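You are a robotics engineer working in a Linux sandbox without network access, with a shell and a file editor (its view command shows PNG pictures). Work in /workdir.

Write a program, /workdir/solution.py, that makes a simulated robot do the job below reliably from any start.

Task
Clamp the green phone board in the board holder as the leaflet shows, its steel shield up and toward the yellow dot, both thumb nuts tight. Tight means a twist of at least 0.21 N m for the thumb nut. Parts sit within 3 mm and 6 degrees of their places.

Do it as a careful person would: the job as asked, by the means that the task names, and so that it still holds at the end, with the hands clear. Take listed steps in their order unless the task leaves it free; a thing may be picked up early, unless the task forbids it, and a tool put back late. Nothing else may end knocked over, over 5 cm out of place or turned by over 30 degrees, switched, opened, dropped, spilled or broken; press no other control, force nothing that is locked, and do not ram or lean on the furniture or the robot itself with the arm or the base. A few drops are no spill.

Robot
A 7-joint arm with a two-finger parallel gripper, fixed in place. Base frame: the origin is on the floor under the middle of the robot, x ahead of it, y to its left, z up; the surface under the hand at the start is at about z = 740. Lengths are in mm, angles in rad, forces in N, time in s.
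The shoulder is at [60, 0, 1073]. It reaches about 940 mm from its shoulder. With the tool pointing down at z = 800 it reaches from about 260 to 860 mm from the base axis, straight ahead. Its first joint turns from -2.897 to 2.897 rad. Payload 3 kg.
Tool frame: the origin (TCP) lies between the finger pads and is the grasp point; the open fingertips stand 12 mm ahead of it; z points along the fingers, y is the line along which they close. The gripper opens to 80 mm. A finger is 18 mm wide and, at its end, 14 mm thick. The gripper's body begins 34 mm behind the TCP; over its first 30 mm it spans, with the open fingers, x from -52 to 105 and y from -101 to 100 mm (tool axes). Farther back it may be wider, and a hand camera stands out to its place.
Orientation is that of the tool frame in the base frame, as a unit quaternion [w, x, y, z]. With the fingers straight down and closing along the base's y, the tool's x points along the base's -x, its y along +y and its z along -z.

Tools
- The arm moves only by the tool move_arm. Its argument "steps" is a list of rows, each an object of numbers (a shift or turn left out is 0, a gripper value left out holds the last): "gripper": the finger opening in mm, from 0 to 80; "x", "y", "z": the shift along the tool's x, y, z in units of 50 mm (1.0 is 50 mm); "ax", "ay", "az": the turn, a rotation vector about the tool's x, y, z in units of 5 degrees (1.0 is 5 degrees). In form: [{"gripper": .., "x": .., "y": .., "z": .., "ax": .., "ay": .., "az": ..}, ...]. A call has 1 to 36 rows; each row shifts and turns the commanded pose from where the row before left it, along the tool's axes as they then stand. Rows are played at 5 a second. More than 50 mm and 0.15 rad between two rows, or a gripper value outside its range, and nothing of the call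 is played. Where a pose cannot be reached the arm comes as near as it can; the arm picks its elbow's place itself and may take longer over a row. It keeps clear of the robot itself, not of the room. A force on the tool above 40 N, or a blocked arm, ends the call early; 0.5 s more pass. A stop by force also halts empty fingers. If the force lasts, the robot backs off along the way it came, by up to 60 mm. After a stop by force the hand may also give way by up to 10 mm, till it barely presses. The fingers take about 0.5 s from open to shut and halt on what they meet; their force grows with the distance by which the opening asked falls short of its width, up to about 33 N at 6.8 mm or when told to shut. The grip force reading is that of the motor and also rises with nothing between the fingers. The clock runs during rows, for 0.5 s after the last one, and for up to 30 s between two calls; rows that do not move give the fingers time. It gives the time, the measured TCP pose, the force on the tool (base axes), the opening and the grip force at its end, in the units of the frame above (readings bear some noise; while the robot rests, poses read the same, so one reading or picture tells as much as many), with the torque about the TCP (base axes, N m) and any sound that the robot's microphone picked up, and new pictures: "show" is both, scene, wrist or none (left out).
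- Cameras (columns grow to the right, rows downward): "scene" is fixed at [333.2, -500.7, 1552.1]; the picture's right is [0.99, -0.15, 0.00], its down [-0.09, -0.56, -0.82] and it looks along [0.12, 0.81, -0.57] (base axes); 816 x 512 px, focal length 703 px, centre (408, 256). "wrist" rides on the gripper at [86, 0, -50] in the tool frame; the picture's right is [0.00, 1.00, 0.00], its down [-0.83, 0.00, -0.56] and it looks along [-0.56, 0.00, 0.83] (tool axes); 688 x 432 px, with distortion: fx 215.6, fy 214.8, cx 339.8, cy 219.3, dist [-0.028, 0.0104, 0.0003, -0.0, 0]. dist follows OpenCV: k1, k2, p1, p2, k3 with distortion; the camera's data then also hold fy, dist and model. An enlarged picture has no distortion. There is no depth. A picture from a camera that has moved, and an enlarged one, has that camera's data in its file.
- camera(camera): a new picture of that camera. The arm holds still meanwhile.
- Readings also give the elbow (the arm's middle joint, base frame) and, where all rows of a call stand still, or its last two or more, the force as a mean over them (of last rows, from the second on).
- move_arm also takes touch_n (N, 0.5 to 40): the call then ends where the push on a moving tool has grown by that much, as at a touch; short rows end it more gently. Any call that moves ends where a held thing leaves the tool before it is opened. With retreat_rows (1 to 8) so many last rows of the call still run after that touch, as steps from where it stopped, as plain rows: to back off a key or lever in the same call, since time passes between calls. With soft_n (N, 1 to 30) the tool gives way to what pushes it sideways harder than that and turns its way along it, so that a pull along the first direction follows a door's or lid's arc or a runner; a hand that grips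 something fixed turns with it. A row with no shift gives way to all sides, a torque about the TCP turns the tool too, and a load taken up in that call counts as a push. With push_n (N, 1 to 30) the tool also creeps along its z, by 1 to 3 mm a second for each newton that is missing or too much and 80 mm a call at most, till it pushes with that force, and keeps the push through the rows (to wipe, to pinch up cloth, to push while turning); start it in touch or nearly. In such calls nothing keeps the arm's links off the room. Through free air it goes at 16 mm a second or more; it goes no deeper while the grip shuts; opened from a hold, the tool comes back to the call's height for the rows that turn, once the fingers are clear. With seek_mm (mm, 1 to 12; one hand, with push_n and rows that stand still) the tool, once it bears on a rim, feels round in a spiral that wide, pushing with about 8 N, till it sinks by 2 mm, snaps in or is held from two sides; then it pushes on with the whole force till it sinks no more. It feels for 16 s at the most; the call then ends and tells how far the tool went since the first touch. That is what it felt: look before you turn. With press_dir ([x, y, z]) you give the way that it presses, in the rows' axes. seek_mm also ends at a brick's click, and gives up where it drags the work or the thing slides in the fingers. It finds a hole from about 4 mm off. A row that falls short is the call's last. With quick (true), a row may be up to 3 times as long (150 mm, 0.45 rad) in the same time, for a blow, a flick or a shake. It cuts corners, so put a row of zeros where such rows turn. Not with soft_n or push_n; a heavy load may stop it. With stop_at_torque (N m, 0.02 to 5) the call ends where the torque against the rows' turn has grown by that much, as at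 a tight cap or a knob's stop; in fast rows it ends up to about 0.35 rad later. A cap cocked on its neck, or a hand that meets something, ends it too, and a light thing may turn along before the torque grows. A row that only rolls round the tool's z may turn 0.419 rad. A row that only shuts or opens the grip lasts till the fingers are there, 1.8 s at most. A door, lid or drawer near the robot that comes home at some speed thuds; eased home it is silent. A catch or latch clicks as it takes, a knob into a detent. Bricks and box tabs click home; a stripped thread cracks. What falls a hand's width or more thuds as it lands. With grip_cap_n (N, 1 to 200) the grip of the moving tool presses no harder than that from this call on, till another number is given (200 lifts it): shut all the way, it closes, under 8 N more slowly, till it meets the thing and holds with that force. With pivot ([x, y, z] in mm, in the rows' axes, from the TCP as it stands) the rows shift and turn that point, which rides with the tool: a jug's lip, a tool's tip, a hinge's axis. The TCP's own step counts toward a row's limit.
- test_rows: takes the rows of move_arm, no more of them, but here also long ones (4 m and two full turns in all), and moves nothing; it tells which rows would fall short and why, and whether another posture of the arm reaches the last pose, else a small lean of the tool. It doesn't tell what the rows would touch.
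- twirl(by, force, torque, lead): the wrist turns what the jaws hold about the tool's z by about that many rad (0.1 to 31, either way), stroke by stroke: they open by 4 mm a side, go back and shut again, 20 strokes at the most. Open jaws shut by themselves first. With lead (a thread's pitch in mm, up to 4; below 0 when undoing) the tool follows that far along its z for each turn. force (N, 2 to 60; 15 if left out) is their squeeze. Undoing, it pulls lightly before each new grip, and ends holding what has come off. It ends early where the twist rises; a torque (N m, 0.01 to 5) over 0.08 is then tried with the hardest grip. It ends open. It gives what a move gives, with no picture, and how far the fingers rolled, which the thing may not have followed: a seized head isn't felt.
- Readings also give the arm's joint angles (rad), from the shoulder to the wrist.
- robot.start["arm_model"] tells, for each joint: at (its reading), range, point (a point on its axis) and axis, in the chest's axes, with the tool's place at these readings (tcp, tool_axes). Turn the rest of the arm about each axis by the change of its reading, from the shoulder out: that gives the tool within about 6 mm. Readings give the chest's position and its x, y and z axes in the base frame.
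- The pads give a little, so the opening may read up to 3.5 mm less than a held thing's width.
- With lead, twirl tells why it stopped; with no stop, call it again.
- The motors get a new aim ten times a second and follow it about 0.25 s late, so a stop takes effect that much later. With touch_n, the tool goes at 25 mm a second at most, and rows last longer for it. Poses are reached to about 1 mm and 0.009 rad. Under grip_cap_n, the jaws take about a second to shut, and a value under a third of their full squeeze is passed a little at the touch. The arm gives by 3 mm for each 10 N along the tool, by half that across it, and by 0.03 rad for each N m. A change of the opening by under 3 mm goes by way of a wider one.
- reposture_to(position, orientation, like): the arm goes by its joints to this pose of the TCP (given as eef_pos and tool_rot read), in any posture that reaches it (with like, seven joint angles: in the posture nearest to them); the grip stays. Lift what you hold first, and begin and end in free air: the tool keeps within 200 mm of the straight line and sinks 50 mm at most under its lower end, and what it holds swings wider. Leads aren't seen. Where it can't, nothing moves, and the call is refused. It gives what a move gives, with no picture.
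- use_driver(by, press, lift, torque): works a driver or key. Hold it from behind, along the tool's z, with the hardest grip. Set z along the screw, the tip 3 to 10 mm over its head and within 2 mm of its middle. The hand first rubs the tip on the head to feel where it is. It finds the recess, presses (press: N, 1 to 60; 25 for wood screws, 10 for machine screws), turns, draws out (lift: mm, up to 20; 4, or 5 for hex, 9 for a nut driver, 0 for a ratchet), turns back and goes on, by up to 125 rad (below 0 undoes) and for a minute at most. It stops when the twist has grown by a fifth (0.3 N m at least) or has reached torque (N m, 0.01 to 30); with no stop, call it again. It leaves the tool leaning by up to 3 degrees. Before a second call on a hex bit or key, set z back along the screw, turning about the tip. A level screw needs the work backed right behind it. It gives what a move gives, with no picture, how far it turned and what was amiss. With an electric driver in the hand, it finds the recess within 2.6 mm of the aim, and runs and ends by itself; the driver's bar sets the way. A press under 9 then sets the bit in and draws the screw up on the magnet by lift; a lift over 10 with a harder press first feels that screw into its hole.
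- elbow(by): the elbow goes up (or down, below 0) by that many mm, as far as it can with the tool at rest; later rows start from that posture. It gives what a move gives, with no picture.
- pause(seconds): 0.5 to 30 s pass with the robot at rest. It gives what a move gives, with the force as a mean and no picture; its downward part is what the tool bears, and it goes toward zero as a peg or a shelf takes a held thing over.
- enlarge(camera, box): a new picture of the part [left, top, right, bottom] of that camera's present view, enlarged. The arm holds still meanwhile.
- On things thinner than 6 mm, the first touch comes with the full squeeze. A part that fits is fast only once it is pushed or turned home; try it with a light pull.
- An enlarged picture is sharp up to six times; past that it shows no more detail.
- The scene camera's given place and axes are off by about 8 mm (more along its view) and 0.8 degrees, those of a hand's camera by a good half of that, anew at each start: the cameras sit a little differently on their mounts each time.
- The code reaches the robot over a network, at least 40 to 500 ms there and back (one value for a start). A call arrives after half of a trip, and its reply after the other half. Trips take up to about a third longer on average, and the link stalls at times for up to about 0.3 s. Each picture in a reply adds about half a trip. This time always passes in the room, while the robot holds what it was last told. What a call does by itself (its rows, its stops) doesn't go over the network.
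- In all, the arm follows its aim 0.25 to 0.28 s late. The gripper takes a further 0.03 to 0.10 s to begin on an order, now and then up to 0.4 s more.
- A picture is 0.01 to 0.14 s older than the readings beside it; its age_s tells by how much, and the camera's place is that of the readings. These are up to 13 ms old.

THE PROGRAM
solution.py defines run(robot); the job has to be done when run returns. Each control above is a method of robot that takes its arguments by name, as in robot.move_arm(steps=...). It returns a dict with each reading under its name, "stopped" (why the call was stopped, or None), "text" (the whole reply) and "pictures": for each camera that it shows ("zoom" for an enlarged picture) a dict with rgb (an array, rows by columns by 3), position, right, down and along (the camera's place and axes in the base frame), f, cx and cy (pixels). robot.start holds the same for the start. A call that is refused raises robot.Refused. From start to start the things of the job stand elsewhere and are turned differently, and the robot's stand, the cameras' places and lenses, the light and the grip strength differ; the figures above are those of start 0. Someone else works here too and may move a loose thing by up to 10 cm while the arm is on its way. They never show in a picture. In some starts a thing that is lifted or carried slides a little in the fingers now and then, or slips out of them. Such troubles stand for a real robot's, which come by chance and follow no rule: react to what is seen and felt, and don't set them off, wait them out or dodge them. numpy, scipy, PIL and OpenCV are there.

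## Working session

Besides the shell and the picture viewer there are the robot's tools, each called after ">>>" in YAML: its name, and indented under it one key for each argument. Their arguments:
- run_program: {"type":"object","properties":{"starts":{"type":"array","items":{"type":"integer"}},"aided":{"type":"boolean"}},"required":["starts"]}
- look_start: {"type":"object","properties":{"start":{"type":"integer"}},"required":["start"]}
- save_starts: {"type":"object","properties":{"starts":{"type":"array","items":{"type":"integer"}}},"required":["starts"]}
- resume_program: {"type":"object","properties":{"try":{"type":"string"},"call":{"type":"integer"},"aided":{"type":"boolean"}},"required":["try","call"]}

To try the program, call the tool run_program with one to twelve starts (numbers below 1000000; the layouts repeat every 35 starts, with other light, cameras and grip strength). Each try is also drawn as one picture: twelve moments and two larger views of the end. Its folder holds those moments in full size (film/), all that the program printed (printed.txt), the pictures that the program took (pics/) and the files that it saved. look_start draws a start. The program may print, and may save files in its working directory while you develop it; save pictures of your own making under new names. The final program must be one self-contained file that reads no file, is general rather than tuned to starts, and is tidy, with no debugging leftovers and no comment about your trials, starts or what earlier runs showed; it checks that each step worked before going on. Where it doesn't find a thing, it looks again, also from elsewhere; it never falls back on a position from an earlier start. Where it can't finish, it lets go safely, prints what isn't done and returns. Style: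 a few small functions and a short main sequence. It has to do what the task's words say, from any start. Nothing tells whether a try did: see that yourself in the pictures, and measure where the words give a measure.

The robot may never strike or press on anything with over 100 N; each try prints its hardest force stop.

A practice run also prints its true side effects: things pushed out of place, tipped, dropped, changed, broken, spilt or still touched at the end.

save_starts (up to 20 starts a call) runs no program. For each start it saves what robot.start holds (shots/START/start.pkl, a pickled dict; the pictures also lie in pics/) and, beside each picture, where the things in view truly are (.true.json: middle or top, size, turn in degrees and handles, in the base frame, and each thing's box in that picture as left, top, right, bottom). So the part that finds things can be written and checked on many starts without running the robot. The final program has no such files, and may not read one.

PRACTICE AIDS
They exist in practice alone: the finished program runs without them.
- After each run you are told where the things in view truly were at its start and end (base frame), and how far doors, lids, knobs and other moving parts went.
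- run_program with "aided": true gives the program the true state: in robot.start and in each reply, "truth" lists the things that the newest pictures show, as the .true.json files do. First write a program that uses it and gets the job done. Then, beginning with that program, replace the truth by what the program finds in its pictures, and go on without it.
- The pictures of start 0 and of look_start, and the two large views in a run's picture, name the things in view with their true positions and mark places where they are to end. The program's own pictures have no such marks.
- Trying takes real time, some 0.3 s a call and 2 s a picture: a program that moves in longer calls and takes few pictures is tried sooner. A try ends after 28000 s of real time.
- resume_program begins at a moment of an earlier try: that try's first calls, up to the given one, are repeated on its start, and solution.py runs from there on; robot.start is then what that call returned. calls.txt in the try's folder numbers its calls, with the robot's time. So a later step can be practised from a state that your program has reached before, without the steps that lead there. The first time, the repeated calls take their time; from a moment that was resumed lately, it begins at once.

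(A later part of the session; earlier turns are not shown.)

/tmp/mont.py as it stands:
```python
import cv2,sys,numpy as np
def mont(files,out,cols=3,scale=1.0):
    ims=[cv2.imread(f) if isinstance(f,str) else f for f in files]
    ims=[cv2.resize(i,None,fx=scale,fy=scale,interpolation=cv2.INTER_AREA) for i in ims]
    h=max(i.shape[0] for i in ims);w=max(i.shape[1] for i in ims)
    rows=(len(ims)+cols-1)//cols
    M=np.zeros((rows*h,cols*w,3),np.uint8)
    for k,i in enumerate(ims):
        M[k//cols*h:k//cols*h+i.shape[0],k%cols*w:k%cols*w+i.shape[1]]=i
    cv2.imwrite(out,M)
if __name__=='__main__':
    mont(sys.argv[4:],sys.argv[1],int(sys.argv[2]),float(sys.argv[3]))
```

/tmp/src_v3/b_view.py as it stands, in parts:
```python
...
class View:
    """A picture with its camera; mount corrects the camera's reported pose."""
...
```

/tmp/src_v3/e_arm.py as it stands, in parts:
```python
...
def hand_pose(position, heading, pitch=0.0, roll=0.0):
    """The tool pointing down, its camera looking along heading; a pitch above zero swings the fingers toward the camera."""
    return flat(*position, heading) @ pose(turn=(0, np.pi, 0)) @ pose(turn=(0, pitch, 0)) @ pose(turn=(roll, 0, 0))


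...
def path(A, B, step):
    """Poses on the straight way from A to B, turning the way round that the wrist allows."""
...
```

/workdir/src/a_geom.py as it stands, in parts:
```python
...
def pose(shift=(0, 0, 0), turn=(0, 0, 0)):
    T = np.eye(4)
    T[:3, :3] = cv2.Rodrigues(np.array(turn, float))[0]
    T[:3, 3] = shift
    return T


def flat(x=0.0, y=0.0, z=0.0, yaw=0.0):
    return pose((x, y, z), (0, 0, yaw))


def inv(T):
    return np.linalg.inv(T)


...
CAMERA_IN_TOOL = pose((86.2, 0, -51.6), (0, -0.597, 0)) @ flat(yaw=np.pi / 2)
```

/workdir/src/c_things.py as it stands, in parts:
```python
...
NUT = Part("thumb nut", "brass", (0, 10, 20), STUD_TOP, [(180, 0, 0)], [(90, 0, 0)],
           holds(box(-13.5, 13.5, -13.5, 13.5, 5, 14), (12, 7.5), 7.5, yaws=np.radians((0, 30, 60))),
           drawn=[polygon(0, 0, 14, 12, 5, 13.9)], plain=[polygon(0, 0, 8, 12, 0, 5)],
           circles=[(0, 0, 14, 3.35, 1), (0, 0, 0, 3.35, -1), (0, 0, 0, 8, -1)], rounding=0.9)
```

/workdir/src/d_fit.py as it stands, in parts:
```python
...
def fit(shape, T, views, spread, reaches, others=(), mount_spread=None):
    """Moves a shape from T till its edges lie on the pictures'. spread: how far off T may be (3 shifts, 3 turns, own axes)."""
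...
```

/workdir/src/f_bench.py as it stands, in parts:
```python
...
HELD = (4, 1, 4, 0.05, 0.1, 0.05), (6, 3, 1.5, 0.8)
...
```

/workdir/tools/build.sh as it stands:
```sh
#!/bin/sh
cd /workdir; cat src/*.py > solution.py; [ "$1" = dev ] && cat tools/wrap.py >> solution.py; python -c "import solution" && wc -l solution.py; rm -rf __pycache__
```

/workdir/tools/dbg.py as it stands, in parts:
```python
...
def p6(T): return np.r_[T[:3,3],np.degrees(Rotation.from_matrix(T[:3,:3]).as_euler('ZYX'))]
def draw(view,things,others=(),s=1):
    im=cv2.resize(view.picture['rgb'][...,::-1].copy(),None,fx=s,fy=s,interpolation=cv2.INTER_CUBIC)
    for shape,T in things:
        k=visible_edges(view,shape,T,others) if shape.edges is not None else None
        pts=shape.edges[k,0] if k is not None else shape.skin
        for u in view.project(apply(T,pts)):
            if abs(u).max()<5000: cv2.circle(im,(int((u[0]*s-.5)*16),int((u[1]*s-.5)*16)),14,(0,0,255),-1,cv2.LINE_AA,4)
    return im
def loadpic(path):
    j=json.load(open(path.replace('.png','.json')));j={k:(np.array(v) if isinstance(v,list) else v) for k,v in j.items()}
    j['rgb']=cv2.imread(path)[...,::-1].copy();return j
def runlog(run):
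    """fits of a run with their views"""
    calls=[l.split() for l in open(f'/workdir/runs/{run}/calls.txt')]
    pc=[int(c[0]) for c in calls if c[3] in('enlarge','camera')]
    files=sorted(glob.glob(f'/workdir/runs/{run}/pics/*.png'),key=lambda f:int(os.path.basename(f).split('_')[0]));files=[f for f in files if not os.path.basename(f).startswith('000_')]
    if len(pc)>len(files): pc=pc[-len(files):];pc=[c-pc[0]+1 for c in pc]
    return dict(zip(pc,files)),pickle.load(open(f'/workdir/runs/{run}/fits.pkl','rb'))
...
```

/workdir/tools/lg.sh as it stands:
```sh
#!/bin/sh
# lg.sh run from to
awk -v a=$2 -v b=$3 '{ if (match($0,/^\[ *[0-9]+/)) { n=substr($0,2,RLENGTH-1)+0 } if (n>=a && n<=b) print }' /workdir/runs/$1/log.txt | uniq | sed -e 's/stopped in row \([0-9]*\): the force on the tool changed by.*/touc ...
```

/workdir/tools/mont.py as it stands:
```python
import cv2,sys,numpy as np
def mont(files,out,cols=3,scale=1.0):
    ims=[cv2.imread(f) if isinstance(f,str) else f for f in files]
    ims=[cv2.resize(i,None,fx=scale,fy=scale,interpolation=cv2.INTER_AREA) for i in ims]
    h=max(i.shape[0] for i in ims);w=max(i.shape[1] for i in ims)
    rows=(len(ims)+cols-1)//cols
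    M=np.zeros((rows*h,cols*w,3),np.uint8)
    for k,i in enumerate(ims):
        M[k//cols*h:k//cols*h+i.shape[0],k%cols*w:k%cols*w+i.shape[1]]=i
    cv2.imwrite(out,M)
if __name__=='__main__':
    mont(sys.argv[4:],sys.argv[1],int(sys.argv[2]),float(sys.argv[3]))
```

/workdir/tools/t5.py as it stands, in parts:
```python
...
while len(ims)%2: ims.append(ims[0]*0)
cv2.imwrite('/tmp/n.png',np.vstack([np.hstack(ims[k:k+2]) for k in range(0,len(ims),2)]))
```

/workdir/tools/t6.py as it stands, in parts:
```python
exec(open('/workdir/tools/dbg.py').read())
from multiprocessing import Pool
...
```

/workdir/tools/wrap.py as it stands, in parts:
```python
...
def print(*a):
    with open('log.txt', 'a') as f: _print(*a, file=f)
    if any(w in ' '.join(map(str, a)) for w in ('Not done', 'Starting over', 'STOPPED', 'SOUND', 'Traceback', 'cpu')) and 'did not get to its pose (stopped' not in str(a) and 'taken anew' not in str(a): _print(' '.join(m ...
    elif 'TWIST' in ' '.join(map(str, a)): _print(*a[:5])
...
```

>>> run_program:
  starts: [20,21,22,23,24]

```text
start 20: the program ran to its end; ended at 837 s after 316 calls; force stops 0; side effects: none; picture: runs/024_start20/film.png
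truly, at the start (base frame, mm): jaw block middle [237.0, 464.0, 749.0], turned 114.0 degrees; clamp bar middle [286.0, 322.0, 744.0], turned 128.0 degrees; jaw block middle [436.0, 677.0, 749.0], turned -54.0 degrees; clamp bar middle [496.0, 617.0, 744.0], turned 37.0 degrees; green phone board middle [492.0, 428.0, 755.0], turned 53.0 degrees; thumb nut middle [308.0, 522.0, 747.0], turned -27.0 degrees; thumb nut middle [552.0, 357.0, 747.0], turned -46.0 degrees; board holder leaflet middle [221.0, 721.0, 873.0], turned 41.0 degrees
truly, at the end (base frame, mm): jaw block middle [346.0, 473.0, 761.0], turned -135.0 degrees; clamp bar middle [347.0, 473.0, 770.0], turned -135.0 degrees; jaw block middle [445.0, 572.0, 761.0], turned 45.0 degrees; clamp bar middle [445.0, 573.0, 770.0], turned 44.0 degrees; green phone board middle [396.0, 522.0, 767.0], turned 45.0 degrees; thumb nut middle [447.0, 574.0, 780.0], turned 31.0 degrees; thumb nut middle [345.0, 472.0, 780.0], turned -103.0 degrees; board holder leaflet middle [221.0, 721.0, 873.0], turned 41.0 degrees
Starting over: the arm did not get to its pose (stopped in row 8: the held thing left the tool; the commanded pose is now the measured one)

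start 21: the program ran to its end; ended at 792 s after 338 calls; force stops 0; side effects: none; picture: runs/024_start21/film.png
truly, at the start (base frame, mm): jaw block middle [329.0, 591.0, 749.0], turned -174.0 degrees; clamp bar middle [410.0, 514.0, 744.0], turned -51.0 degrees; jaw block middle [637.0, 495.0, 749.0], turned -22.0 degrees; clamp bar middle [436.0, 341.0, 744.0], turned 48.0 degrees; green phone board middle [481.0, 410.0, 744.0], turned -49.0 degrees; thumb nut middle [208.0, 577.0, 747.0], turned -164.0 degrees; thumb nut middle [608.0, 313.0, 747.0], turned -29.0 degrees
truly, at the end (base frame, mm): jaw block middle [537.0, 508.0, 761.0], turned -44.0 degrees; clamp bar middle [538.0, 509.0, 770.0], turned -45.0 degrees; jaw block middle [438.0, 608.0, 761.0], turned 135.0 degrees; clamp bar middle [438.0, 607.0, 770.0], turned 134.0 degrees; green phone board middle [487.0, 558.0, 767.0], turned -45.0 degrees; thumb nut middle [539.0, 508.0, 780.0], turned 175.0 degrees; thumb nut middle [437.0, 609.0, 780.0], turned -1.0 degrees; board holder leaflet middle [731.0, 660.0, 873.0], turned -40.0 degrees

start 22: the program ran to its end; ended at 780 s after 323 calls; force stops 0; side effects: none; picture: runs/024_start22/film.png
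truly, at the start (base frame, mm): jaw block middle [535.0, 689.0, 749.0], turned 19.0 degrees; clamp bar middle [483.0, 399.0, 744.0], turned 38.0 degrees; jaw block middle [675.0, 501.0, 749.0], turned -148.0 degrees; clamp bar middle [597.0, 625.0, 744.0], turned 105.0 degrees; green phone board middle [350.0, 509.0, 751.0], turned -22.0 degrees; thumb nut middle [383.0, 661.0, 747.0], turned 179.0 degrees; thumb nut middle [516.0, 341.0, 747.0], turned 132.0 degrees
truly, at the end (base frame, mm): jaw block middle [573.0, 544.0, 761.0], turned -45.0 degrees; clamp bar middle [573.0, 544.0, 770.0], turned -45.0 degrees; jaw block middle [474.0, 644.0, 761.0], turned 135.0 degrees; clamp bar middle [474.0, 643.0, 770.0], turned 135.0 degrees; green phone board middle [523.0, 594.0, 767.0], turned -45.0 degrees; thumb nut middle [574.0, 543.0, 780.0], turned 148.0 degrees; thumb nut middle [472.0, 645.0, 780.0], turned 149.0 degrees; board holder leaflet middle [759.0, 709.0, 873.0], turned -46.0 degrees
Starting over: the clamp bar did not come along
Starting over: the thumb nut has shifted in the fingers
Starting over: the arm did not get to its pose (stopped in row 1: the held thing left the tool; the commanded pose is now the measured one)

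start 23: the program ran to its end; ended at 827 s after 347 calls; force stops 0; side effects: none; picture: runs/024_start23/film.png
truly, at the start (base frame, mm): jaw block middle [122.0, 449.0, 749.0], turned -176.0 degrees; clamp bar middle [302.0, 393.0, 744.0], turned -26.0 degrees; jaw block middle [425.0, 649.0, 749.0], turned -96.0 degrees; clamp bar middle [542.0, 461.0, 744.0], turned -141.0 degrees; green phone board middle [458.0, 392.0, 753.0], turned 51.0 degrees; thumb nut middle [308.0, 304.0, 747.0], turned 11.0 degrees; thumb nut middle [414.0, 290.0, 747.0], turned -71.0 degrees
truly, at the end (base frame, mm): jaw block middle [276.0, 474.0, 761.0], turned -135.0 degrees; clamp bar middle [275.0, 474.0, 770.0], turned -135.0 degrees; jaw block middle [375.0, 573.0, 761.0], turned 45.0 degrees; clamp bar middle [375.0, 573.0, 770.0], turned 45.0 degrees; green phone board middle [325.0, 524.0, 767.0], turned 45.0 degrees; thumb nut middle [274.0, 472.0, 780.0], turned -55.0 degrees; thumb nut middle [376.0, 574.0, 780.0], turned -118.0 degrees; board holder leaflet middle [182.0, 773.0, 873.0], turned 34.0 degrees
Starting over: the phone board has to be taken anew

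start 24: the program ran to its end; ended at 855 s after 344 calls; force stops 1, the hardest at 40 N; side effects: none; picture: runs/024_start24/film.png
truly, at the start (base frame, mm): jaw block middle [225.0, 720.0, 749.0], turned 17.0 degrees; clamp bar middle [250.0, 575.0, 744.0], turned -64.0 degrees; jaw block middle [602.0, 500.0, 749.0], turned 62.0 degrees; clamp bar middle [511.0, 572.0, 744.0], turned 49.0 degrees; green phone board middle [359.0, 455.0, 749.0], turned -39.0 degrees; thumb nut middle [159.0, 672.0, 747.0], turned 54.0 degrees; thumb nut middle [178.0, 502.0, 747.0], turned 53.0 degrees
truly, at the end (base frame, mm): jaw block middle [432.0, 545.0, 761.0], turned -46.0 degrees; clamp bar middle [332.0, 644.0, 770.0], turned 135.0 degrees; jaw block middle [332.0, 644.0, 761.0], turned 135.0 degrees; clamp bar middle [431.0, 544.0, 770.0], turned -45.0 degrees; green phone board middle [382.0, 594.0, 767.0], turned -45.0 degrees; thumb nut middle [331.0, 645.0, 780.0], turned 39.0 degrees; thumb nut middle [433.0, 543.0, 780.0], turned 35.0 degrees; board holder leaflet middle [589.0, 739.0, 873.0], turned -42.0 degrees
Starting over: the arm did not get to its pose (stopped in row 3: the force on the tool passed its limit at 40 N (the readings are from after the stop); the commanded pose is now the measured one)
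```

```bash
cd /workdir; ls runs/024_start24/film runs/024_start24/pics | head -40; grep -n "stop\|force" runs/024_start24/calls.txt | head; cat > tools/ends.py <<'EOF'
import sys,glob,os,cv2,numpy as np
ims=[]
for r in sys.argv[1:]:
    im=cv2.imread(f'/workdir/runs/{r}/film.png');h,w=im.shape[:2]
    c=im[int(h*.6):,w//2:][130:270,200:440]
    c=cv2.resize(c,None,fx=2,fy=2,interpolation=cv2.INTER_CUBIC);cv2.putText(c,r,(4,18),0,.6,(255,255,255),2);ims.append(c)
while len(ims)%3: ims.append(ims[0]*0)
cv2.imwrite('/tmp/ends.png',np.vstack([np.hstack(ims[k:k+3]) for k in range(0,len(ims),3)]))
EOF
python tools/ends.py 024_start2{0,1,2,3,4} 2>&1 || python tools/ends.py 024_start20 024_start21 024_start22 024_start23 024_start24
```

```text
runs/024_start24/film:
00_0s.png
01_20s.png
02_58s.png
03_85s.png
04_113s.png
05_145s.png
06_192s.png
07_238s.png
08_300s.png
09_458s.png
10_637s.png
11_855s.png

runs/024_start24/pics:
000_scene.json
000_scene.png
000_wrist.json
000_wrist.png
001_scene.json
001_scene.png
003_wrist.json
003_wrist.png
004_zoom.json
004_zoom.png
007_zoom.json
007_zoom.png
010_zoom.json
010_zoom.png
012_zoom.json
012_zoom.png
015_zoom.json
015_zoom.png
017_zoom.json
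017_zoom.png
020_wrist.json
020_wrist.png
022_zoom.json
022_zoom.png
027_wrist.json
```

View /tmp/ends.png

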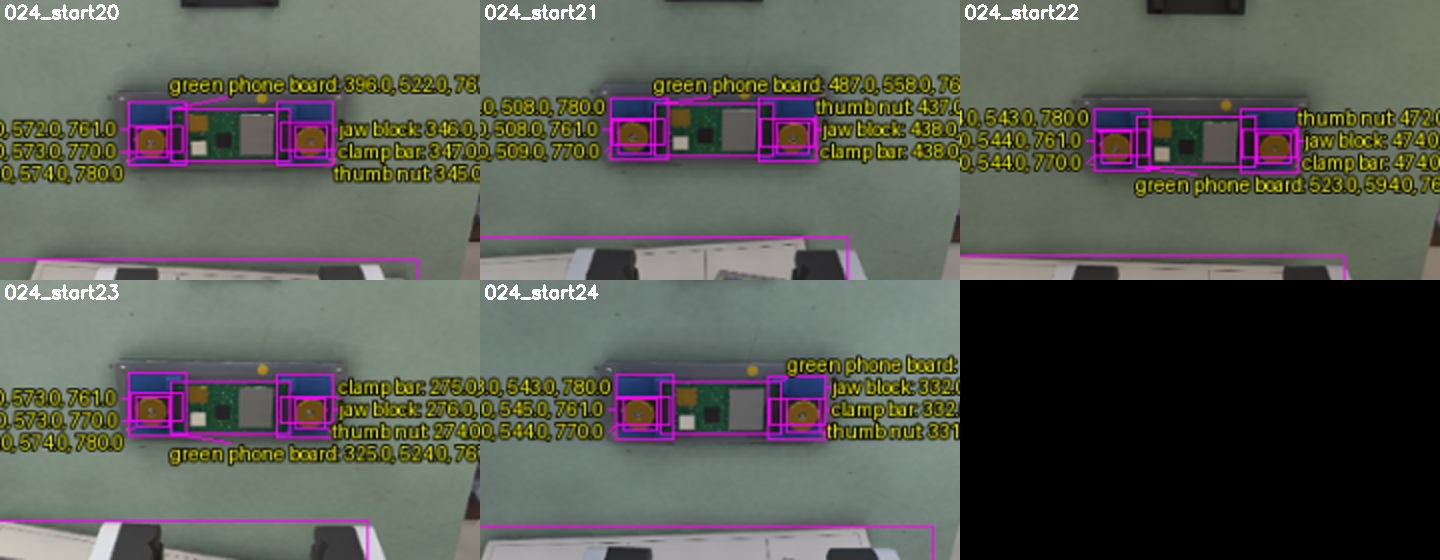

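View /workdir/runs/024_start24/film.png

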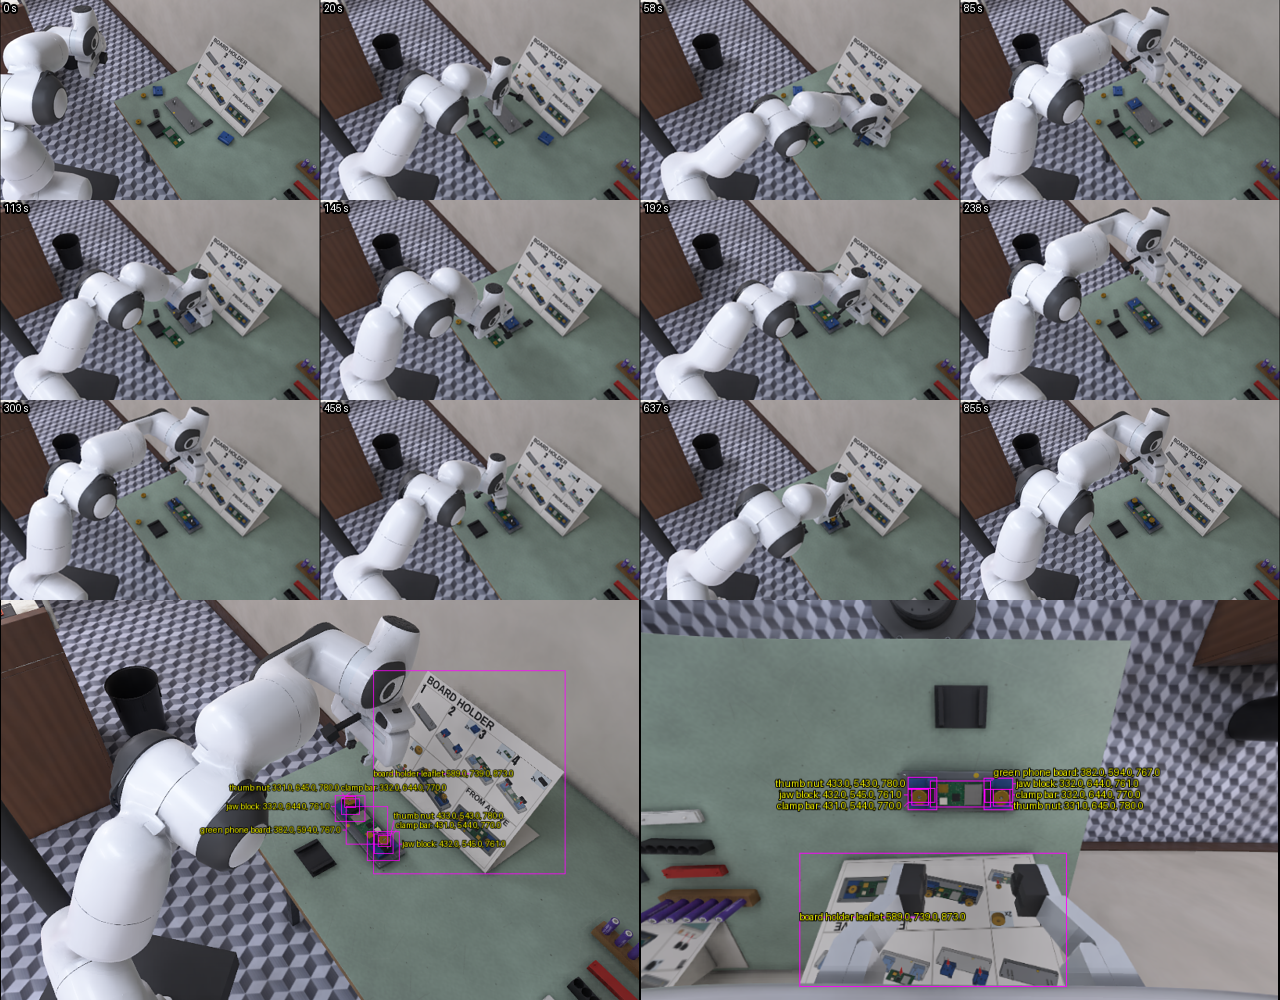

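```bash
cd /workdir; grep -l "passed its limit" runs/0*/log.txt runs/0*/printed.txt 2>/dev/null; for f in $(grep -l "passed its limit" runs/01[5-9]*/log.txt runs/02*/log.txt 2>/dev/null); do echo == $f; grep -B4 "passed its limit" $f | sed 's/  */ /g' | cut -c1-170 | head -7; done; tools/build.sh dev
```

```text
runs/012_start9/log.txt
runs/014_start18/log.txt
runs/017_start17/log.txt
runs/017_start2/log.txt
runs/008_start0/printed.txt
runs/012_start9/printed.txt
runs/014_start18/printed.txt
runs/017_start17/printed.txt
runs/017_start2/printed.txt
runs/024_start24/printed.txt
== runs/017_start17/log.txt
[1236 3444.9] grasp clamp bar 40.6 (array([ 18.9 , -0. , 18.92, -0. , -30.94, 180. ]), 36)
[1238 3454.0] inspect [ -25.05 -173.04 -6.87 93.31 -0.29 -7.97] moved [-10.34 -8.21 3.02 3.19 -1.68 -6.79] q=0.62/0.66
[1240 3461.0] settle off [-0.45 0.26 0.05] [ 0.18 -0.14 0.08]
[1241 3462.8] feel 4 off [ 0.85 -0.74 -0.25] F [-0.3, 0.1, -0.2] [0.01, 0.01, -0.02] None
[1243 3464.0] STOPPED move_arm stopped in row 1: the force on the tool passed its limit at 40 N (the readings are from after the stop); the commanded pose is now the meas
== runs/017_start2/log.txt
[1353 5311.6] feel 4 off [ 1.02 -1.62 0.7 ] F [0.5, 0.1, 0.0] [-0.02, -0.02, -0.02] None
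[1356 5316.1] feel 14 off [-0.3 0.7 -0.3] F [-0.4, 0.6, -0.5] [0.02, 0.01, -0.01] None
[1357 5316.1] hold [ -2.57 -4.62 18.71 -119.95 22.37 -179.95] change [-0.72 -1.07 0.6 -0.16 0.52 -0.57] q=0.79/0.97 w 26.4
[1357 5316.1] ASIDE [-80.98 28.7 -71.61]
[1358 5316.1] STOPPED move_arm stopped in row 26: the force on the tool passed its limit at 41 N (the readings are from after the stop); the commanded pose is now the mea
[1358 5322.1] LET GO q=0.79/0.97 [162.88 -25.17 13.38 53.84 0.53 -0.52] 26.4 43.7 [ -99.72 -97.54 43.05 -9.5 -49.09 -179.08]
[1359 5323.1] feel 2.5 off [ 0.1 -0.1 38.64] F [-0.8, -1.0, 0.8] [0.04, 0.02, -0.02] stopped in row 2: the force on the tool changed by as much as was asked; the commande
1162 solution.py
```

>>> run_program:
  starts: [24]

```text
start 24: the program ran to its end; ended at 778 s after 300 calls; force stops 1, the hardest at 40 N; side effects: none; picture: runs/025_start24/film.png
truly, at the start (base frame, mm): jaw block middle [225.0, 720.0, 749.0], turned 17.0 degrees; clamp bar middle [250.0, 575.0, 744.0], turned -64.0 degrees; jaw block middle [602.0, 500.0, 749.0], turned 62.0 degrees; clamp bar middle [511.0, 572.0, 744.0], turned 49.0 degrees; green phone board middle [359.0, 455.0, 749.0], turned -39.0 degrees; thumb nut middle [159.0, 672.0, 747.0], turned 54.0 degrees; thumb nut middle [178.0, 502.0, 747.0], turned 53.0 degrees
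truly, at the end (base frame, mm): jaw block middle [432.0, 545.0, 761.0], turned -45.0 degrees; clamp bar middle [431.0, 545.0, 770.0], turned -45.0 degrees; jaw block middle [332.0, 644.0, 761.0], turned 135.0 degrees; clamp bar middle [332.0, 644.0, 770.0], turned 135.0 degrees; green phone board middle [382.0, 595.0, 767.0], turned -45.0 degrees; thumb nut middle [331.0, 645.0, 780.0], turned 28.0 degrees; thumb nut middle [433.0, 543.0, 780.0], turned 151.0 degrees; board holder leaflet middle [589.0, 739.0, 873.0], turned -42.0 degrees
[ 49   78.6]   STOPPED move_arm stopped in row 1: the force on the tool passed its limit at 40 N (the readings are from after the 
[237  518.9] TWIST 0.363 ff 34.1
[294  765.9] TWIST 0.36 ff 34.5
[300  778.0] cpu 58
```

```bash
cd /workdir; tools/lg.sh 025_start24 17 70 220; sed -n 40,52p runs/025_start24/calls.txt; ls runs/025_start24/pics | grep png | sed -n 15,30p
```

```text
[ 18 32.7] base [382.32 594.32 752 -44.84 0 0 ] mount [-6.53 1.25 2.31 -0.49 -0.22 -0.22] leaflet [ 0 154 -12 3.44 0 -24.06]
[ 30 37.4] survey jaw block [('block', -200, -21, -12, 62), ('block', 222, 90, -12, 107), ('board', 82, -114, -5, 6, 7, 1), ('p bar', -80, -106, -12, -19), ('p bar', 107, 77, -12, 94), ('b nut', -80, -209, -13, 51, -5, 2
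[ 30 37.4] grasp jaw block 4.5 (([ -0 , 0 , 13.6, -90 , 0 , 180 ]), 62)
[ 30 37.4] grasp jaw block 4.4 (([ 0 , -0 , 13.6, 180 , 0 , 180 ]), 70)
[ 32 52.6] inspect [221.78 88.79 -12 106.8 -0 -0 ] moved [-0.89 0.88 0 0.07 -0 0 ] q=0.89/0.98
[ 32 52.6] grasp jaw block 4.4 (([ -0 , -0 , 13.6, 180 , 0 , 180 ]), 70)
[ 37 59.6] settle off [-0.09 -0.39 -0.53] [-0.24 0.39 0.31]
[ 38 61.5] feel 4 off [0.31 0.41 1.07] F [-0.3, -0.7, 0.0] [-0.02, -0.01, 0.0] None
[ 41 66.2] feel 14 off [-1.6 0.9 -0.7] F [-0.1, -0.2, -0.9] [0.01, -0.03, -0.01] None
[ 42 66.2] hold [ 0.14 -0.17 13.25 -179.93 0.17 -179.58] change [ 0 -0.05 0.53 -0.02 0.04 0.2 ] q=0.80/0.98 w 58.1
[ 44 71.8] hold [ 0.13 -0.18 13.33 179.95 -0.07 -179.48] change [ 0.07 0.04 -0.09 0.11 -0.24 0.1 ] q=0.77/0.99 w 58.1
[ 46 74.7] settle off [ 0.04 -0.15 -0.15] [ 0.05 0.14 -0.03]
[ 47 77.5] feel 5 off [-0.66 0.05 6.65] F [1.9, 0.5, -1.0] [-0.01, -0.01, -0.01] touch 10
[ 48 78.6] feel 8 off [-0.45 -0.43 1.65] F [1.1, 2.5, 2.4] [0.02, 0.11, -0.01] None
[ 49 78.6] STOPPED move_arm stopped in row 1: the force on the tool passed its limit at 40 N (the readings are from after the stop); the commanded pose is now the measured one
[ 52 82.1] inspect [ -69.6 -0.23 -0.04 -179.79 -0.01 0.02] moved [-0.29 -0.09 -0.19 -0.01 0.1 0.22] q=0.80/0.75
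[ 52 82.1] SEATED jaw block True [ -69.6 -0.23 -0.04 -179.79 -0.01 0.02] q=0.80/0.75
[ 62 89.5] survey jaw block [('block', -200, -21, -12, 62), ('board', 81, -114, -5, 6, 7, 0), ('p bar', -80, -106, -12, -19), ('p bar', 107, 77, -12, 94), ('b nut', -80, -209, -14, 50, -5, 2), ('b nut', -213, -102, -12, 
[ 62 89.5] grasp jaw block 4.5 (([ -0 , -0 , 13.6, -90 , 0 , 180 ]), 62)
[ 64 102.8] inspect [-200.35 -21.13 -12 61.64 0 0 ] moved [0.23 0.01 0 0.04 0 0 ] q=0.91/0.99
[ 64 102.8] grasp jaw block 4.5 (([ 0 , -0 , 13.6, -90 , 0 , 180 ]), 62)
[ 69 109.9] settle off [ 0.55 -0.75 -1.23] [ 0.07 0.09 -0.12]
[ 70 111.8] feel 4 off [ 1.45 -0.35 -0.13] F [-0.5, -0.1, -0.3] [0.02, 0.02, 0.01] None
40 64.1 s move_arm
41 66.2 s move_arm
42 66.3 s enlarge
43 71.8 s move_arm
44 72.0 s enlarge
45 73.4 s move_arm
46 74.7 s move_arm
47 77.5 s move_arm
48 78.6 s move_arm
49 79.5 s move_arm
50 80.6 s move_arm
51 82.1 s move_arm
52 82.3 s enlarge
029_zoom.png
030_zoom.png
031_zoom.png
033_zoom.png
034_zoom.png
035_zoom.png
036_zoom.png
040_zoom.png
052_zoom.png
055_zoom.png
064_zoom.png
070_wrist.png
071_zoom.png
072_zoom.png
073_zoom.png
074_zoom.png
```

```bash
cd /workdir; awk '{printf "%s:%s%s ", $1, $2, ($4=="move_arm"?"":substr($4,1,1))} END{print ""}' runs/024_start24/calls.txt | fold -w 200 | head -14; cat runs/024_start24/printed.txt; for r in 012_start9 014_start18; do grep -B5 -A2 "passed its limit" runs/$r/log.txt | sed 's/  */ /g' | cut -c1-170; done
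```

```text
1:0.1c 2:4.4 3:4.6c 4:5.2e 5:8.1 6:8.3e 7:12.0 8:12.2e 9:15.9 10:16.1e 11:19.6 12:19.8e 13:23.4 14:23.6e 15:30.8 16:31.0c 17:32.7 18:32.8e 19:34.2 20:36.3 21:37.4 22:37.6c 23:38.4e 24:39.0e 25:40.1e 2
6:41.5e 27:41.8e 28:42.2e 29:45.2e 30:46.2e 31:51.3 32:51.5e 33:53.1 34:54.4 35:55.7 36:57.6 37:58.9 38:60.1 39:62.2 40:62.4e 41:67.8 42:68.0e 43:69.5 44:70.7 45:72.0 46:73.3 47:76.0 48:77.3 49:78.8 5
0:78.9e 51:80.4 52:85.1 53:86.4 54:86.5c 55:87.3e 56:88.5e 57:89.8e 58:90.1e 59:90.5e 60:93.5e 61:98.2 62:98.4e 63:100.1 64:101.4 65:103.3 66:104.6 67:105.8 68:107.9 69:108.1e 70:113.1 71:113.3e 72:11
4.7 73:116.0 74:117.3 75:118.6 76:121.5 77:122.8 78:124.2 79:124.4e 80:125.8 81:129.1 82:130.4 83:130.6c 84:132.0e 85:133.2e 86:133.5e 87:133.9e 88:137.0e 89:143.0 90:143.2e 91:145.1 92:146.4 93:147.7
 94:149.0 95:150.3 96:152.1 97:153.4 98:154.7 99:156.8 100:157.0e 101:161.0 102:161.2e 103:162.6 104:163.9 105:165.2 106:166.5 107:167.8 108:168.8 109:170.3 110:171.8 111:172.0e 112:173.5 113:178.0 11
4:179.3 115:179.4c 116:181.8e 117:182.1e 118:182.5e 119:186.0e 120:191.5 121:191.7e 122:193.6 123:194.9 124:196.2 125:197.5 126:198.7 127:200.7 128:202.0 129:203.2 130:205.3 131:205.5e 132:210.3 133:2
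10.5e 134:211.9 135:213.2 136:214.3 137:215.6 138:216.8 139:218.2 140:220.3 141:220.4e 142:221.8 143:223.1 144:224.4 145:225.7 146:227.4 147:228.7 148:230.0 149:231.5 150:231.6e 151:233.1 152:237.8 15
3:239.1 154:239.2c 155:241.1e 156:241.5e 157:244.9e 158:256.4 159:256.6e 160:260.1 161:261.4 162:262.7 163:264.0 164:265.3 165:267.1 166:268.4 167:270.5 168:270.7e 169:277.1 170:277.3e 171:278.7 172:2
80.0 173:281.3 174:282.6 175:285.0 176:286.2 177:287.7 178:287.9e 179:289.4 180:292.6 181:293.9 182:294.1c 183:296.1e 184:300.4e 185:306.5 186:306.6e 187:308.7 188:310.0 189:311.3 190:312.6 191:313.9 
192:315.7 193:317.0 194:318.3 195:320.4 196:320.6e 197:324.6 198:324.8e 199:326.2 200:327.4 201:328.7 202:330.0 203:331.6 204:332.9 205:334.3 206:334.5e 207:335.9 208:338.6 209:338.8e 210:340.3 211:34
1.6 212:342.9 213:344.1 214:396.9t 215:398.0 216:402.1 217:402.3e 218:403.7 219:405.0 220:406.3 221:458.4t 222:459.4 223:463.5 224:463.7e 225:465.2 226:466.4 227:516.3t 228:517.4 229:519.5 230:519.7e 
231:522.3 232:523.6 233:524.9 234:526.2 235:527.5 236:528.4 237:529.3 238:530.2 239:531.5 240:534.4 241:534.6e 242:536.0 243:540.1 244:541.4 245:541.6c 246:543.7e 247:554.1 248:554.3e 249:560.2 250:56
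0.4e 251:564.6 252:564.7e 253:566.2 254:567.4 255:568.7 256:570.0 257:571.3 258:573.2 259:574.5 260:576.5 261:576.7e 262:581.5 263:581.7e 264:583.8 265:585.0 266:586.3 267:587.6 268:588.7 269:590.0 27
0:591.2 271:592.6 272:594.7 273:594.8e 274:596.6 275:600.6 276:602.7 277:604.0 278:605.4 279:606.7 280:610.0 281:611.7 282:611.9c 283:613.7e 284:618.1 285:618.3e 286:620.0 287:621.3 288:622.6 289:623.
Starting over: the arm did not get to its pose (stopped in row 3: the force on the tool passed its limit at 40 N (the readings are from after the stop); the commanded pose is now the measured one)
[176 272.6] feel 14 off [-0.9 0. -0.7] F [-0.4, -0.7, -0.4] [0.02, -0.02, 0.01] None
[177 272.6] hold [ 0.34 -0.87 18.15 -177.9 -22.62 177.11] change [-0.62 0.14 0.64 -0.98 -0.55 -2.76] q=0.94/0.95 w 23.2
[180 284.4] hold [ 0.35 -0.91 18.17 -177.92 -22.3 176.9 ] change [-0.11 -0.03 -0.02 0.09 0.31 -0.2 ] q=0.93/0.97 w 23.2
[181 285.8] settle off [-0.1 0.17 0.31] [-0.13 0.17 -0.29]
[182 287.8] feel 5 off [0.2 0.37 1.91] F [-1.1, -0.2, 3.9] [-0.04, 0.03, -0.03] None
[183 287.8] STOPPED move_arm stopped in row 1: the force on the tool passed its limit at 40 N (the readings are from after the stop); the commanded pose is now the measur
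[185 290.2] inspect [69.45 0.45 14.81 -1.83 1.23 0.19] moved [-0.39 0.1 0.7 -2.05 1.12 0.36] q=0.91/0.86
[185 290.2] SEATED clamp bar [69.45 0.45 14.81 -1.83 1.23 0.19] q=0.91/0.86
[ 36 67.8] feel 14 off [0.4 0. 0.4] F [-0.2, -0.2, -0.7] [0.03, 0.01, 0.01] None
[ 37 67.8] hold [ -0.11 -0.58 14.38 89.83 0.2 179.79] change [ 0.33 0.15 0.06 -0.08 0.08 -0.02] q=0.76/0.97 w 49.6
[ 39 72.1] hold [ -0.12 -0.59 14.37 89.82 0.22 179.79] change [0.01 0.01 0.01 0.01 0. 0.02] q=0.79/0.97 w 49.6
[ 42 77.1] settle off [-0.42 0.01 0.27] [-0.05 -0.01 -0.21]
[ 43 80.0] feel 5 off [-0.12 0.51 1.27] F [2.0, 1.3, 1.7] [-0.04, 0.0, -0.04] None
[ 44 80.0] STOPPED move_arm stopped in row 1: the force on the tool passed its limit at 40 N (the readings are from after the stop); the commanded pose is now the measure
[ 46 83.1] inspect [ -70.47 0.11 -0.42 -179.83 0.26 -0.24] moved [ 0.04 0.15 -0.19 -0.08 0.22 -0.27] q=0.76/0.71
[ 46 83.1] SEATED jaw block [ -70.47 0.11 -0.42 -179.83 0.26 -0.24] q=0.76/0.71
```

```bash
cd /workdir; cat > /tmp/v.py <<'EOF'
exec(open('/workdir/tools/dbg.py').read())
run='024_start24'
calls=[l.split() for l in open(f'/workdir/runs/{run}/calls.txt')]
pc=[int(c[0]) for c in calls if c[3] in('enlarge','camera')]
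files=sorted(glob.glob(f'/workdir/runs/{run}/pics/*.png'),key=lambda f:int(os.path.basename(f).split('_')[0]));files=[f for f in files if not os.path.basename(f).startswith('000_')]
F=dict(zip(pc,files));B=flat(382.3,594.3,752,np.radians(-44.84))
ims=[]
for c in pc:
    if 246<=c<=300:
        p=loadpic(F[c]);v=View(p);T=v.reported@inv(CAMERA_IN_TOOL);print(c,p6(inv(B)@T).round(1))
        im=cv2.resize(p['rgb'][...,::-1],(430,270));cv2.putText(im,str(c),(4,20),0,.7,(0,255,255),2);ims.append(im)
while len(ims)%4: ims.append(ims[0]*0)
cv2.imwrite('/tmp/n.png',np.vstack([np.hstack(ims[k:k+4]) for k in range(0,len(ims),4)]))
EOF
python /tmp/v.py; sed -n 283,305p runs/024_start24/calls.txt | tr '\n' ';'
```

```text
246 [  -3.4  -41.8  298.3  -90.1  -14.7 -179.5]
248 [ -78.5 -209.2   57.1   52.8   -5.4 -177.4]
250 [ -80.7 -209.9   58.   -66.8    3.4 -178. ]
252 [ -79.7 -210.4   57.7   -7.7   -0.4  179.9]
261 [ -80.4 -208.9   27.5   -6.4   -0.3 -179.9]
263 [  69.4   -1.7   63.5    0.1    0.1 -179.9]
273 [ 69.3  -1.   63.6   0.2   2.1 179.9]
282 [   1.2  -43.5  297.9  -90.2  -14.8 -179.9]
283 [   1.2  -43.5  297.8  -90.2  -14.8 -179.9]
285 [ 117.6 -114.3   56.2  -51.6   -0.2 -179.8]
295 [ 116.4 -116.8   28.1  -51.6   -0.1 -179.7]
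297 [  72.7   -0.6   65.2   -1.8    1.1 -179.5]
283 613.7 s enlarge;284 618.1 s move_arm;285 618.3 s enlarge;286 620.0 s move_arm;287 621.3 s move_arm;288 622.6 s move_arm;289 623.9 s move_arm;290 625.2 s move_arm;291 627.0 s move_arm;292 628.3 s move_arm;293 629.6 s move_arm;294 631.7 s move_arm;295 631.9 s enlarge;296 635.5 s move_arm;297 635.7 s enlarge;298 637.1 s move_arm;299 638.4 s move_arm;300 639.6 s move_arm;301 640.9 s move_arm;302 642.5 s move_arm;303 643.6 s move_arm;304 645.1 s move_arm;305 645.2 s enlarge;
```

View /tmp/n.png

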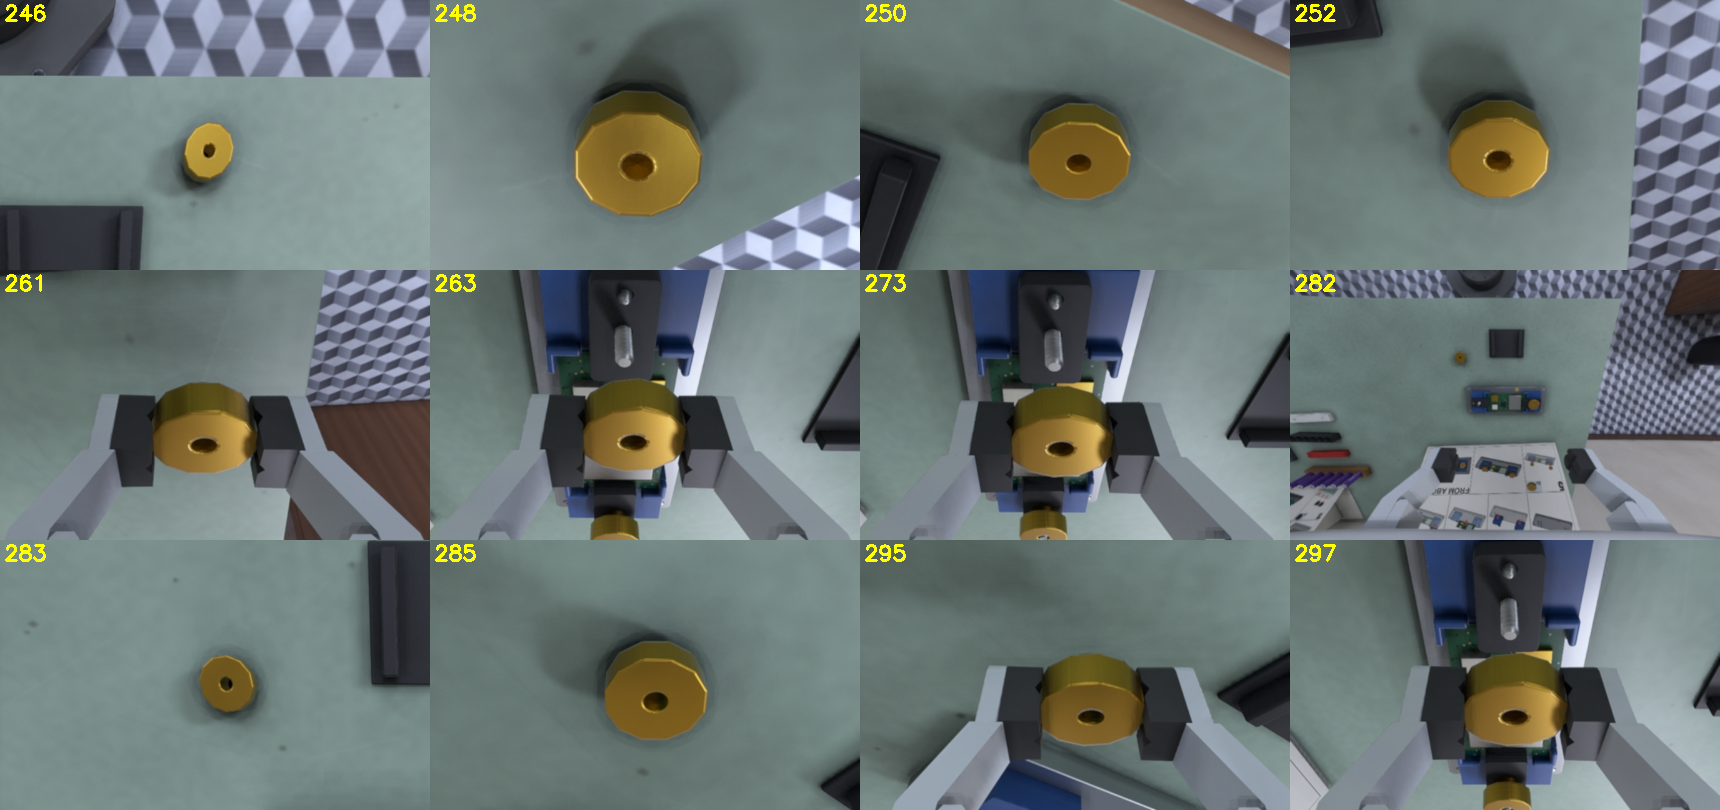

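```bash
cd /workdir; export OMP_NUM_THREADS=1 OPENBLAS_NUM_THREADS=1; cat > /tmp/v2.py <<'EOF'
exec(open('/tmp/v.py').read().split('ims=[]')[0])
mount=pose((-6.53,1.25,2.31),Rotation.from_euler('ZYX',(-.49,-.22,-.22),degrees=True).as_rotvec())
ims=[]
for c in (261,263,273,295,297):
    v=View(loadpic(F[c]),mount,26);T=v.reported@inv(CAMERA_IN_TOOL)
    nominal=inv(hand_pose((0,0,14),0))
    res=[]
    for x in (-5,0,5):
      for z in (-5,0,5):
        for lean in (-.3,-.15,0,.15,.3):
          for yaw in (0,.26):
            S=T@pose((x,0,z),(0,lean,0))@nominal@flat(yaw=yaw)
            sp=np.sqrt(np.reshape(HELD[0],(2,3))**2@(inv(T)@S)[:3,:3]**2).ravel()
            f=fit(NUT,S,[v],sp,HELD[1]);res.append(f)
    res.sort(key=lambda f:-f.evidence);seen=[]
    print(c)
    for f in res:
        H=inv(T)@f.T;key=np.r_[H[:3,3],np.degrees(H[:2,2])]
        if all(abs(key-k).max()>1.2 for k in seen) and len(seen)<5:
            seen.append(key);print('  ',key.round(1),round(f.outline,2),round(f.circles,2),round(f.evidence,1),'world',p6(inv(B)@f.T).round(1))
    ims.append(draw(v,[(NUT,res[0].T)]))
while len(ims)%3: ims.append(ims[0]*0)
cv2.imwrite('/tmp/n.png',np.vstack([np.hstack(ims[k:k+3]) for k in range(0,len(ims),3)]))
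EOF
python /tmp/v2.py
```

```text
261
   [ 1.4  0.1 13.6 -0.4 -0. ] 0.76 0.97 49.1 world [ -79.  -209.1   13.9  173.5    0.7   -0.1]
   [ 3.2 -0.1 12.5 -2.2  0.2] 0.73 0.93 44.1 world [ -77.2 -209.1   15.   175.9    2.5   -0.2]
   [ 0.1  0.1 14.3  0.6  0.1] 0.63 0.97 35.5 world [ -80.3 -209.    13.2 -168.1   -0.2   -0.3]
   [-2.7 -0.2 15.9  3.3  1.5] 0.52 0.8 17.7 world [ -83.  -208.3   11.6 -171.2   -2.5   -2.3]
   [-3.9 -0.4 16.6  4.2  0.9] 0.49 0.74 12.2 world [ -84.2 -208.    10.9 -170.1   -3.5   -2. ]
263
   [ 3.5  0.3 13.1 -2.  -0.9] 0.73 0.87 44.2 world [  72.9   -1.9   50.4 -167.7    1.7    1.2]
   [ 5.1  0.2 12.3 -2.8 -0.4] 0.69 0.88 39.1 world [ 74.4  -1.8  51.2 180.    2.6   0.3]
   [ 3.   0.2 13.4 -0.7 -0.2] 0.67 0.94 38.4 world [  72.4   -1.8   50.  -179.1    0.6    0.1]
   [ 1.6  0.4 14.2  0.2 -0.2] 0.67 0.93 37.1 world [  71.    -2.    49.3 -167.5   -0.3    0.1]
   [ 0.7  0.3 14.7  0.4  1.3] 0.64 0.86 33.0 world [  70.    -2.    48.7 -167.6   -0.2   -1.4]
273
   [ 4.   0.3 12.8 -2.9 -1.5] 0.7 0.92 42.4 world [  72.8   -1.3   50.7 -167.2    0.5    1.8]
   [ 4.3  0.1 12.8 -2.9 -0.2] 0.68 0.94 39.2 world [  73.1   -1.1   50.7 -179.6    0.8    0.3]
   [ 2.9  0.1 13.5 -1.9  0.3] 0.67 0.95 38.6 world [  71.7   -1.1   50.  -178.9   -0.1   -0.1]
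   [ 2.3  0.3 13.7 -0.4 -0.4] 0.66 0.95 36.7 world [  71.    -1.3   49.9 -167.4   -1.7    0.2]
   [ 0.4  0.4 14.7  1.7 -0.2] 0.66 0.9 35.5 world [  69.2   -1.4   48.9 -168.5   -3.7   -0.4]
295
   [ 1.   0.4 14.1 -0.9 -0.5] 0.75 0.99 47.8 world [ 116.9 -117.8   14.1  139.8    1.     0.4]
   [-0.1  0.3 14.7  0.3  0. ] 0.73 0.94 44.3 world [ 116.2 -116.9   13.4  140.1   -0.1   -0.4]
   [-0.3  0.4 14.5  1.6 -0.3] 0.7 0.96 41.2 world [ 116.  -116.7   13.6  128.3   -1.5    0. ]
   [ 2.7  0.3 13.2 -1.7 -0.8] 0.67 0.98 40.5 world [ 117.9 -119.    15.   142.8    1.7    0.9]
   [-1.5  0.5 15.3  2.3 -0.6] 0.67 0.93 37.9 world [ 115.1 -115.9   12.8  140.8   -2.2   -0.2]
297
   [ 1.8  0.2 13.5 -1.3 -0.4] 0.7 0.97 41.5 world [ 74.3  -0.7  51.6 179.2   0.2  -0.1]
   [ 3.3  0.3 12.7 -2.6 -1.4] 0.69 0.94 40.8 world [  75.8   -0.8   52.4 -169.6    1.3    1.2]
   [ 0.7  0.3 14.   0.2 -0.2] 0.68 0.97 39.2 world [ 73.2  -0.7  51.1 179.9  -1.3  -0.3]
   [ 4.6  0.2 11.9 -3.4 -1.4] 0.65 0.9 35.5 world [  77.2   -0.8   53.2 -168.6    2.     1.4]
   [-0.8  0.5 14.8  2.1 -0.2] 0.61 0.92 30.9 world [  71.7   -0.9   50.4 -168.3   -3.1   -1. ]
```

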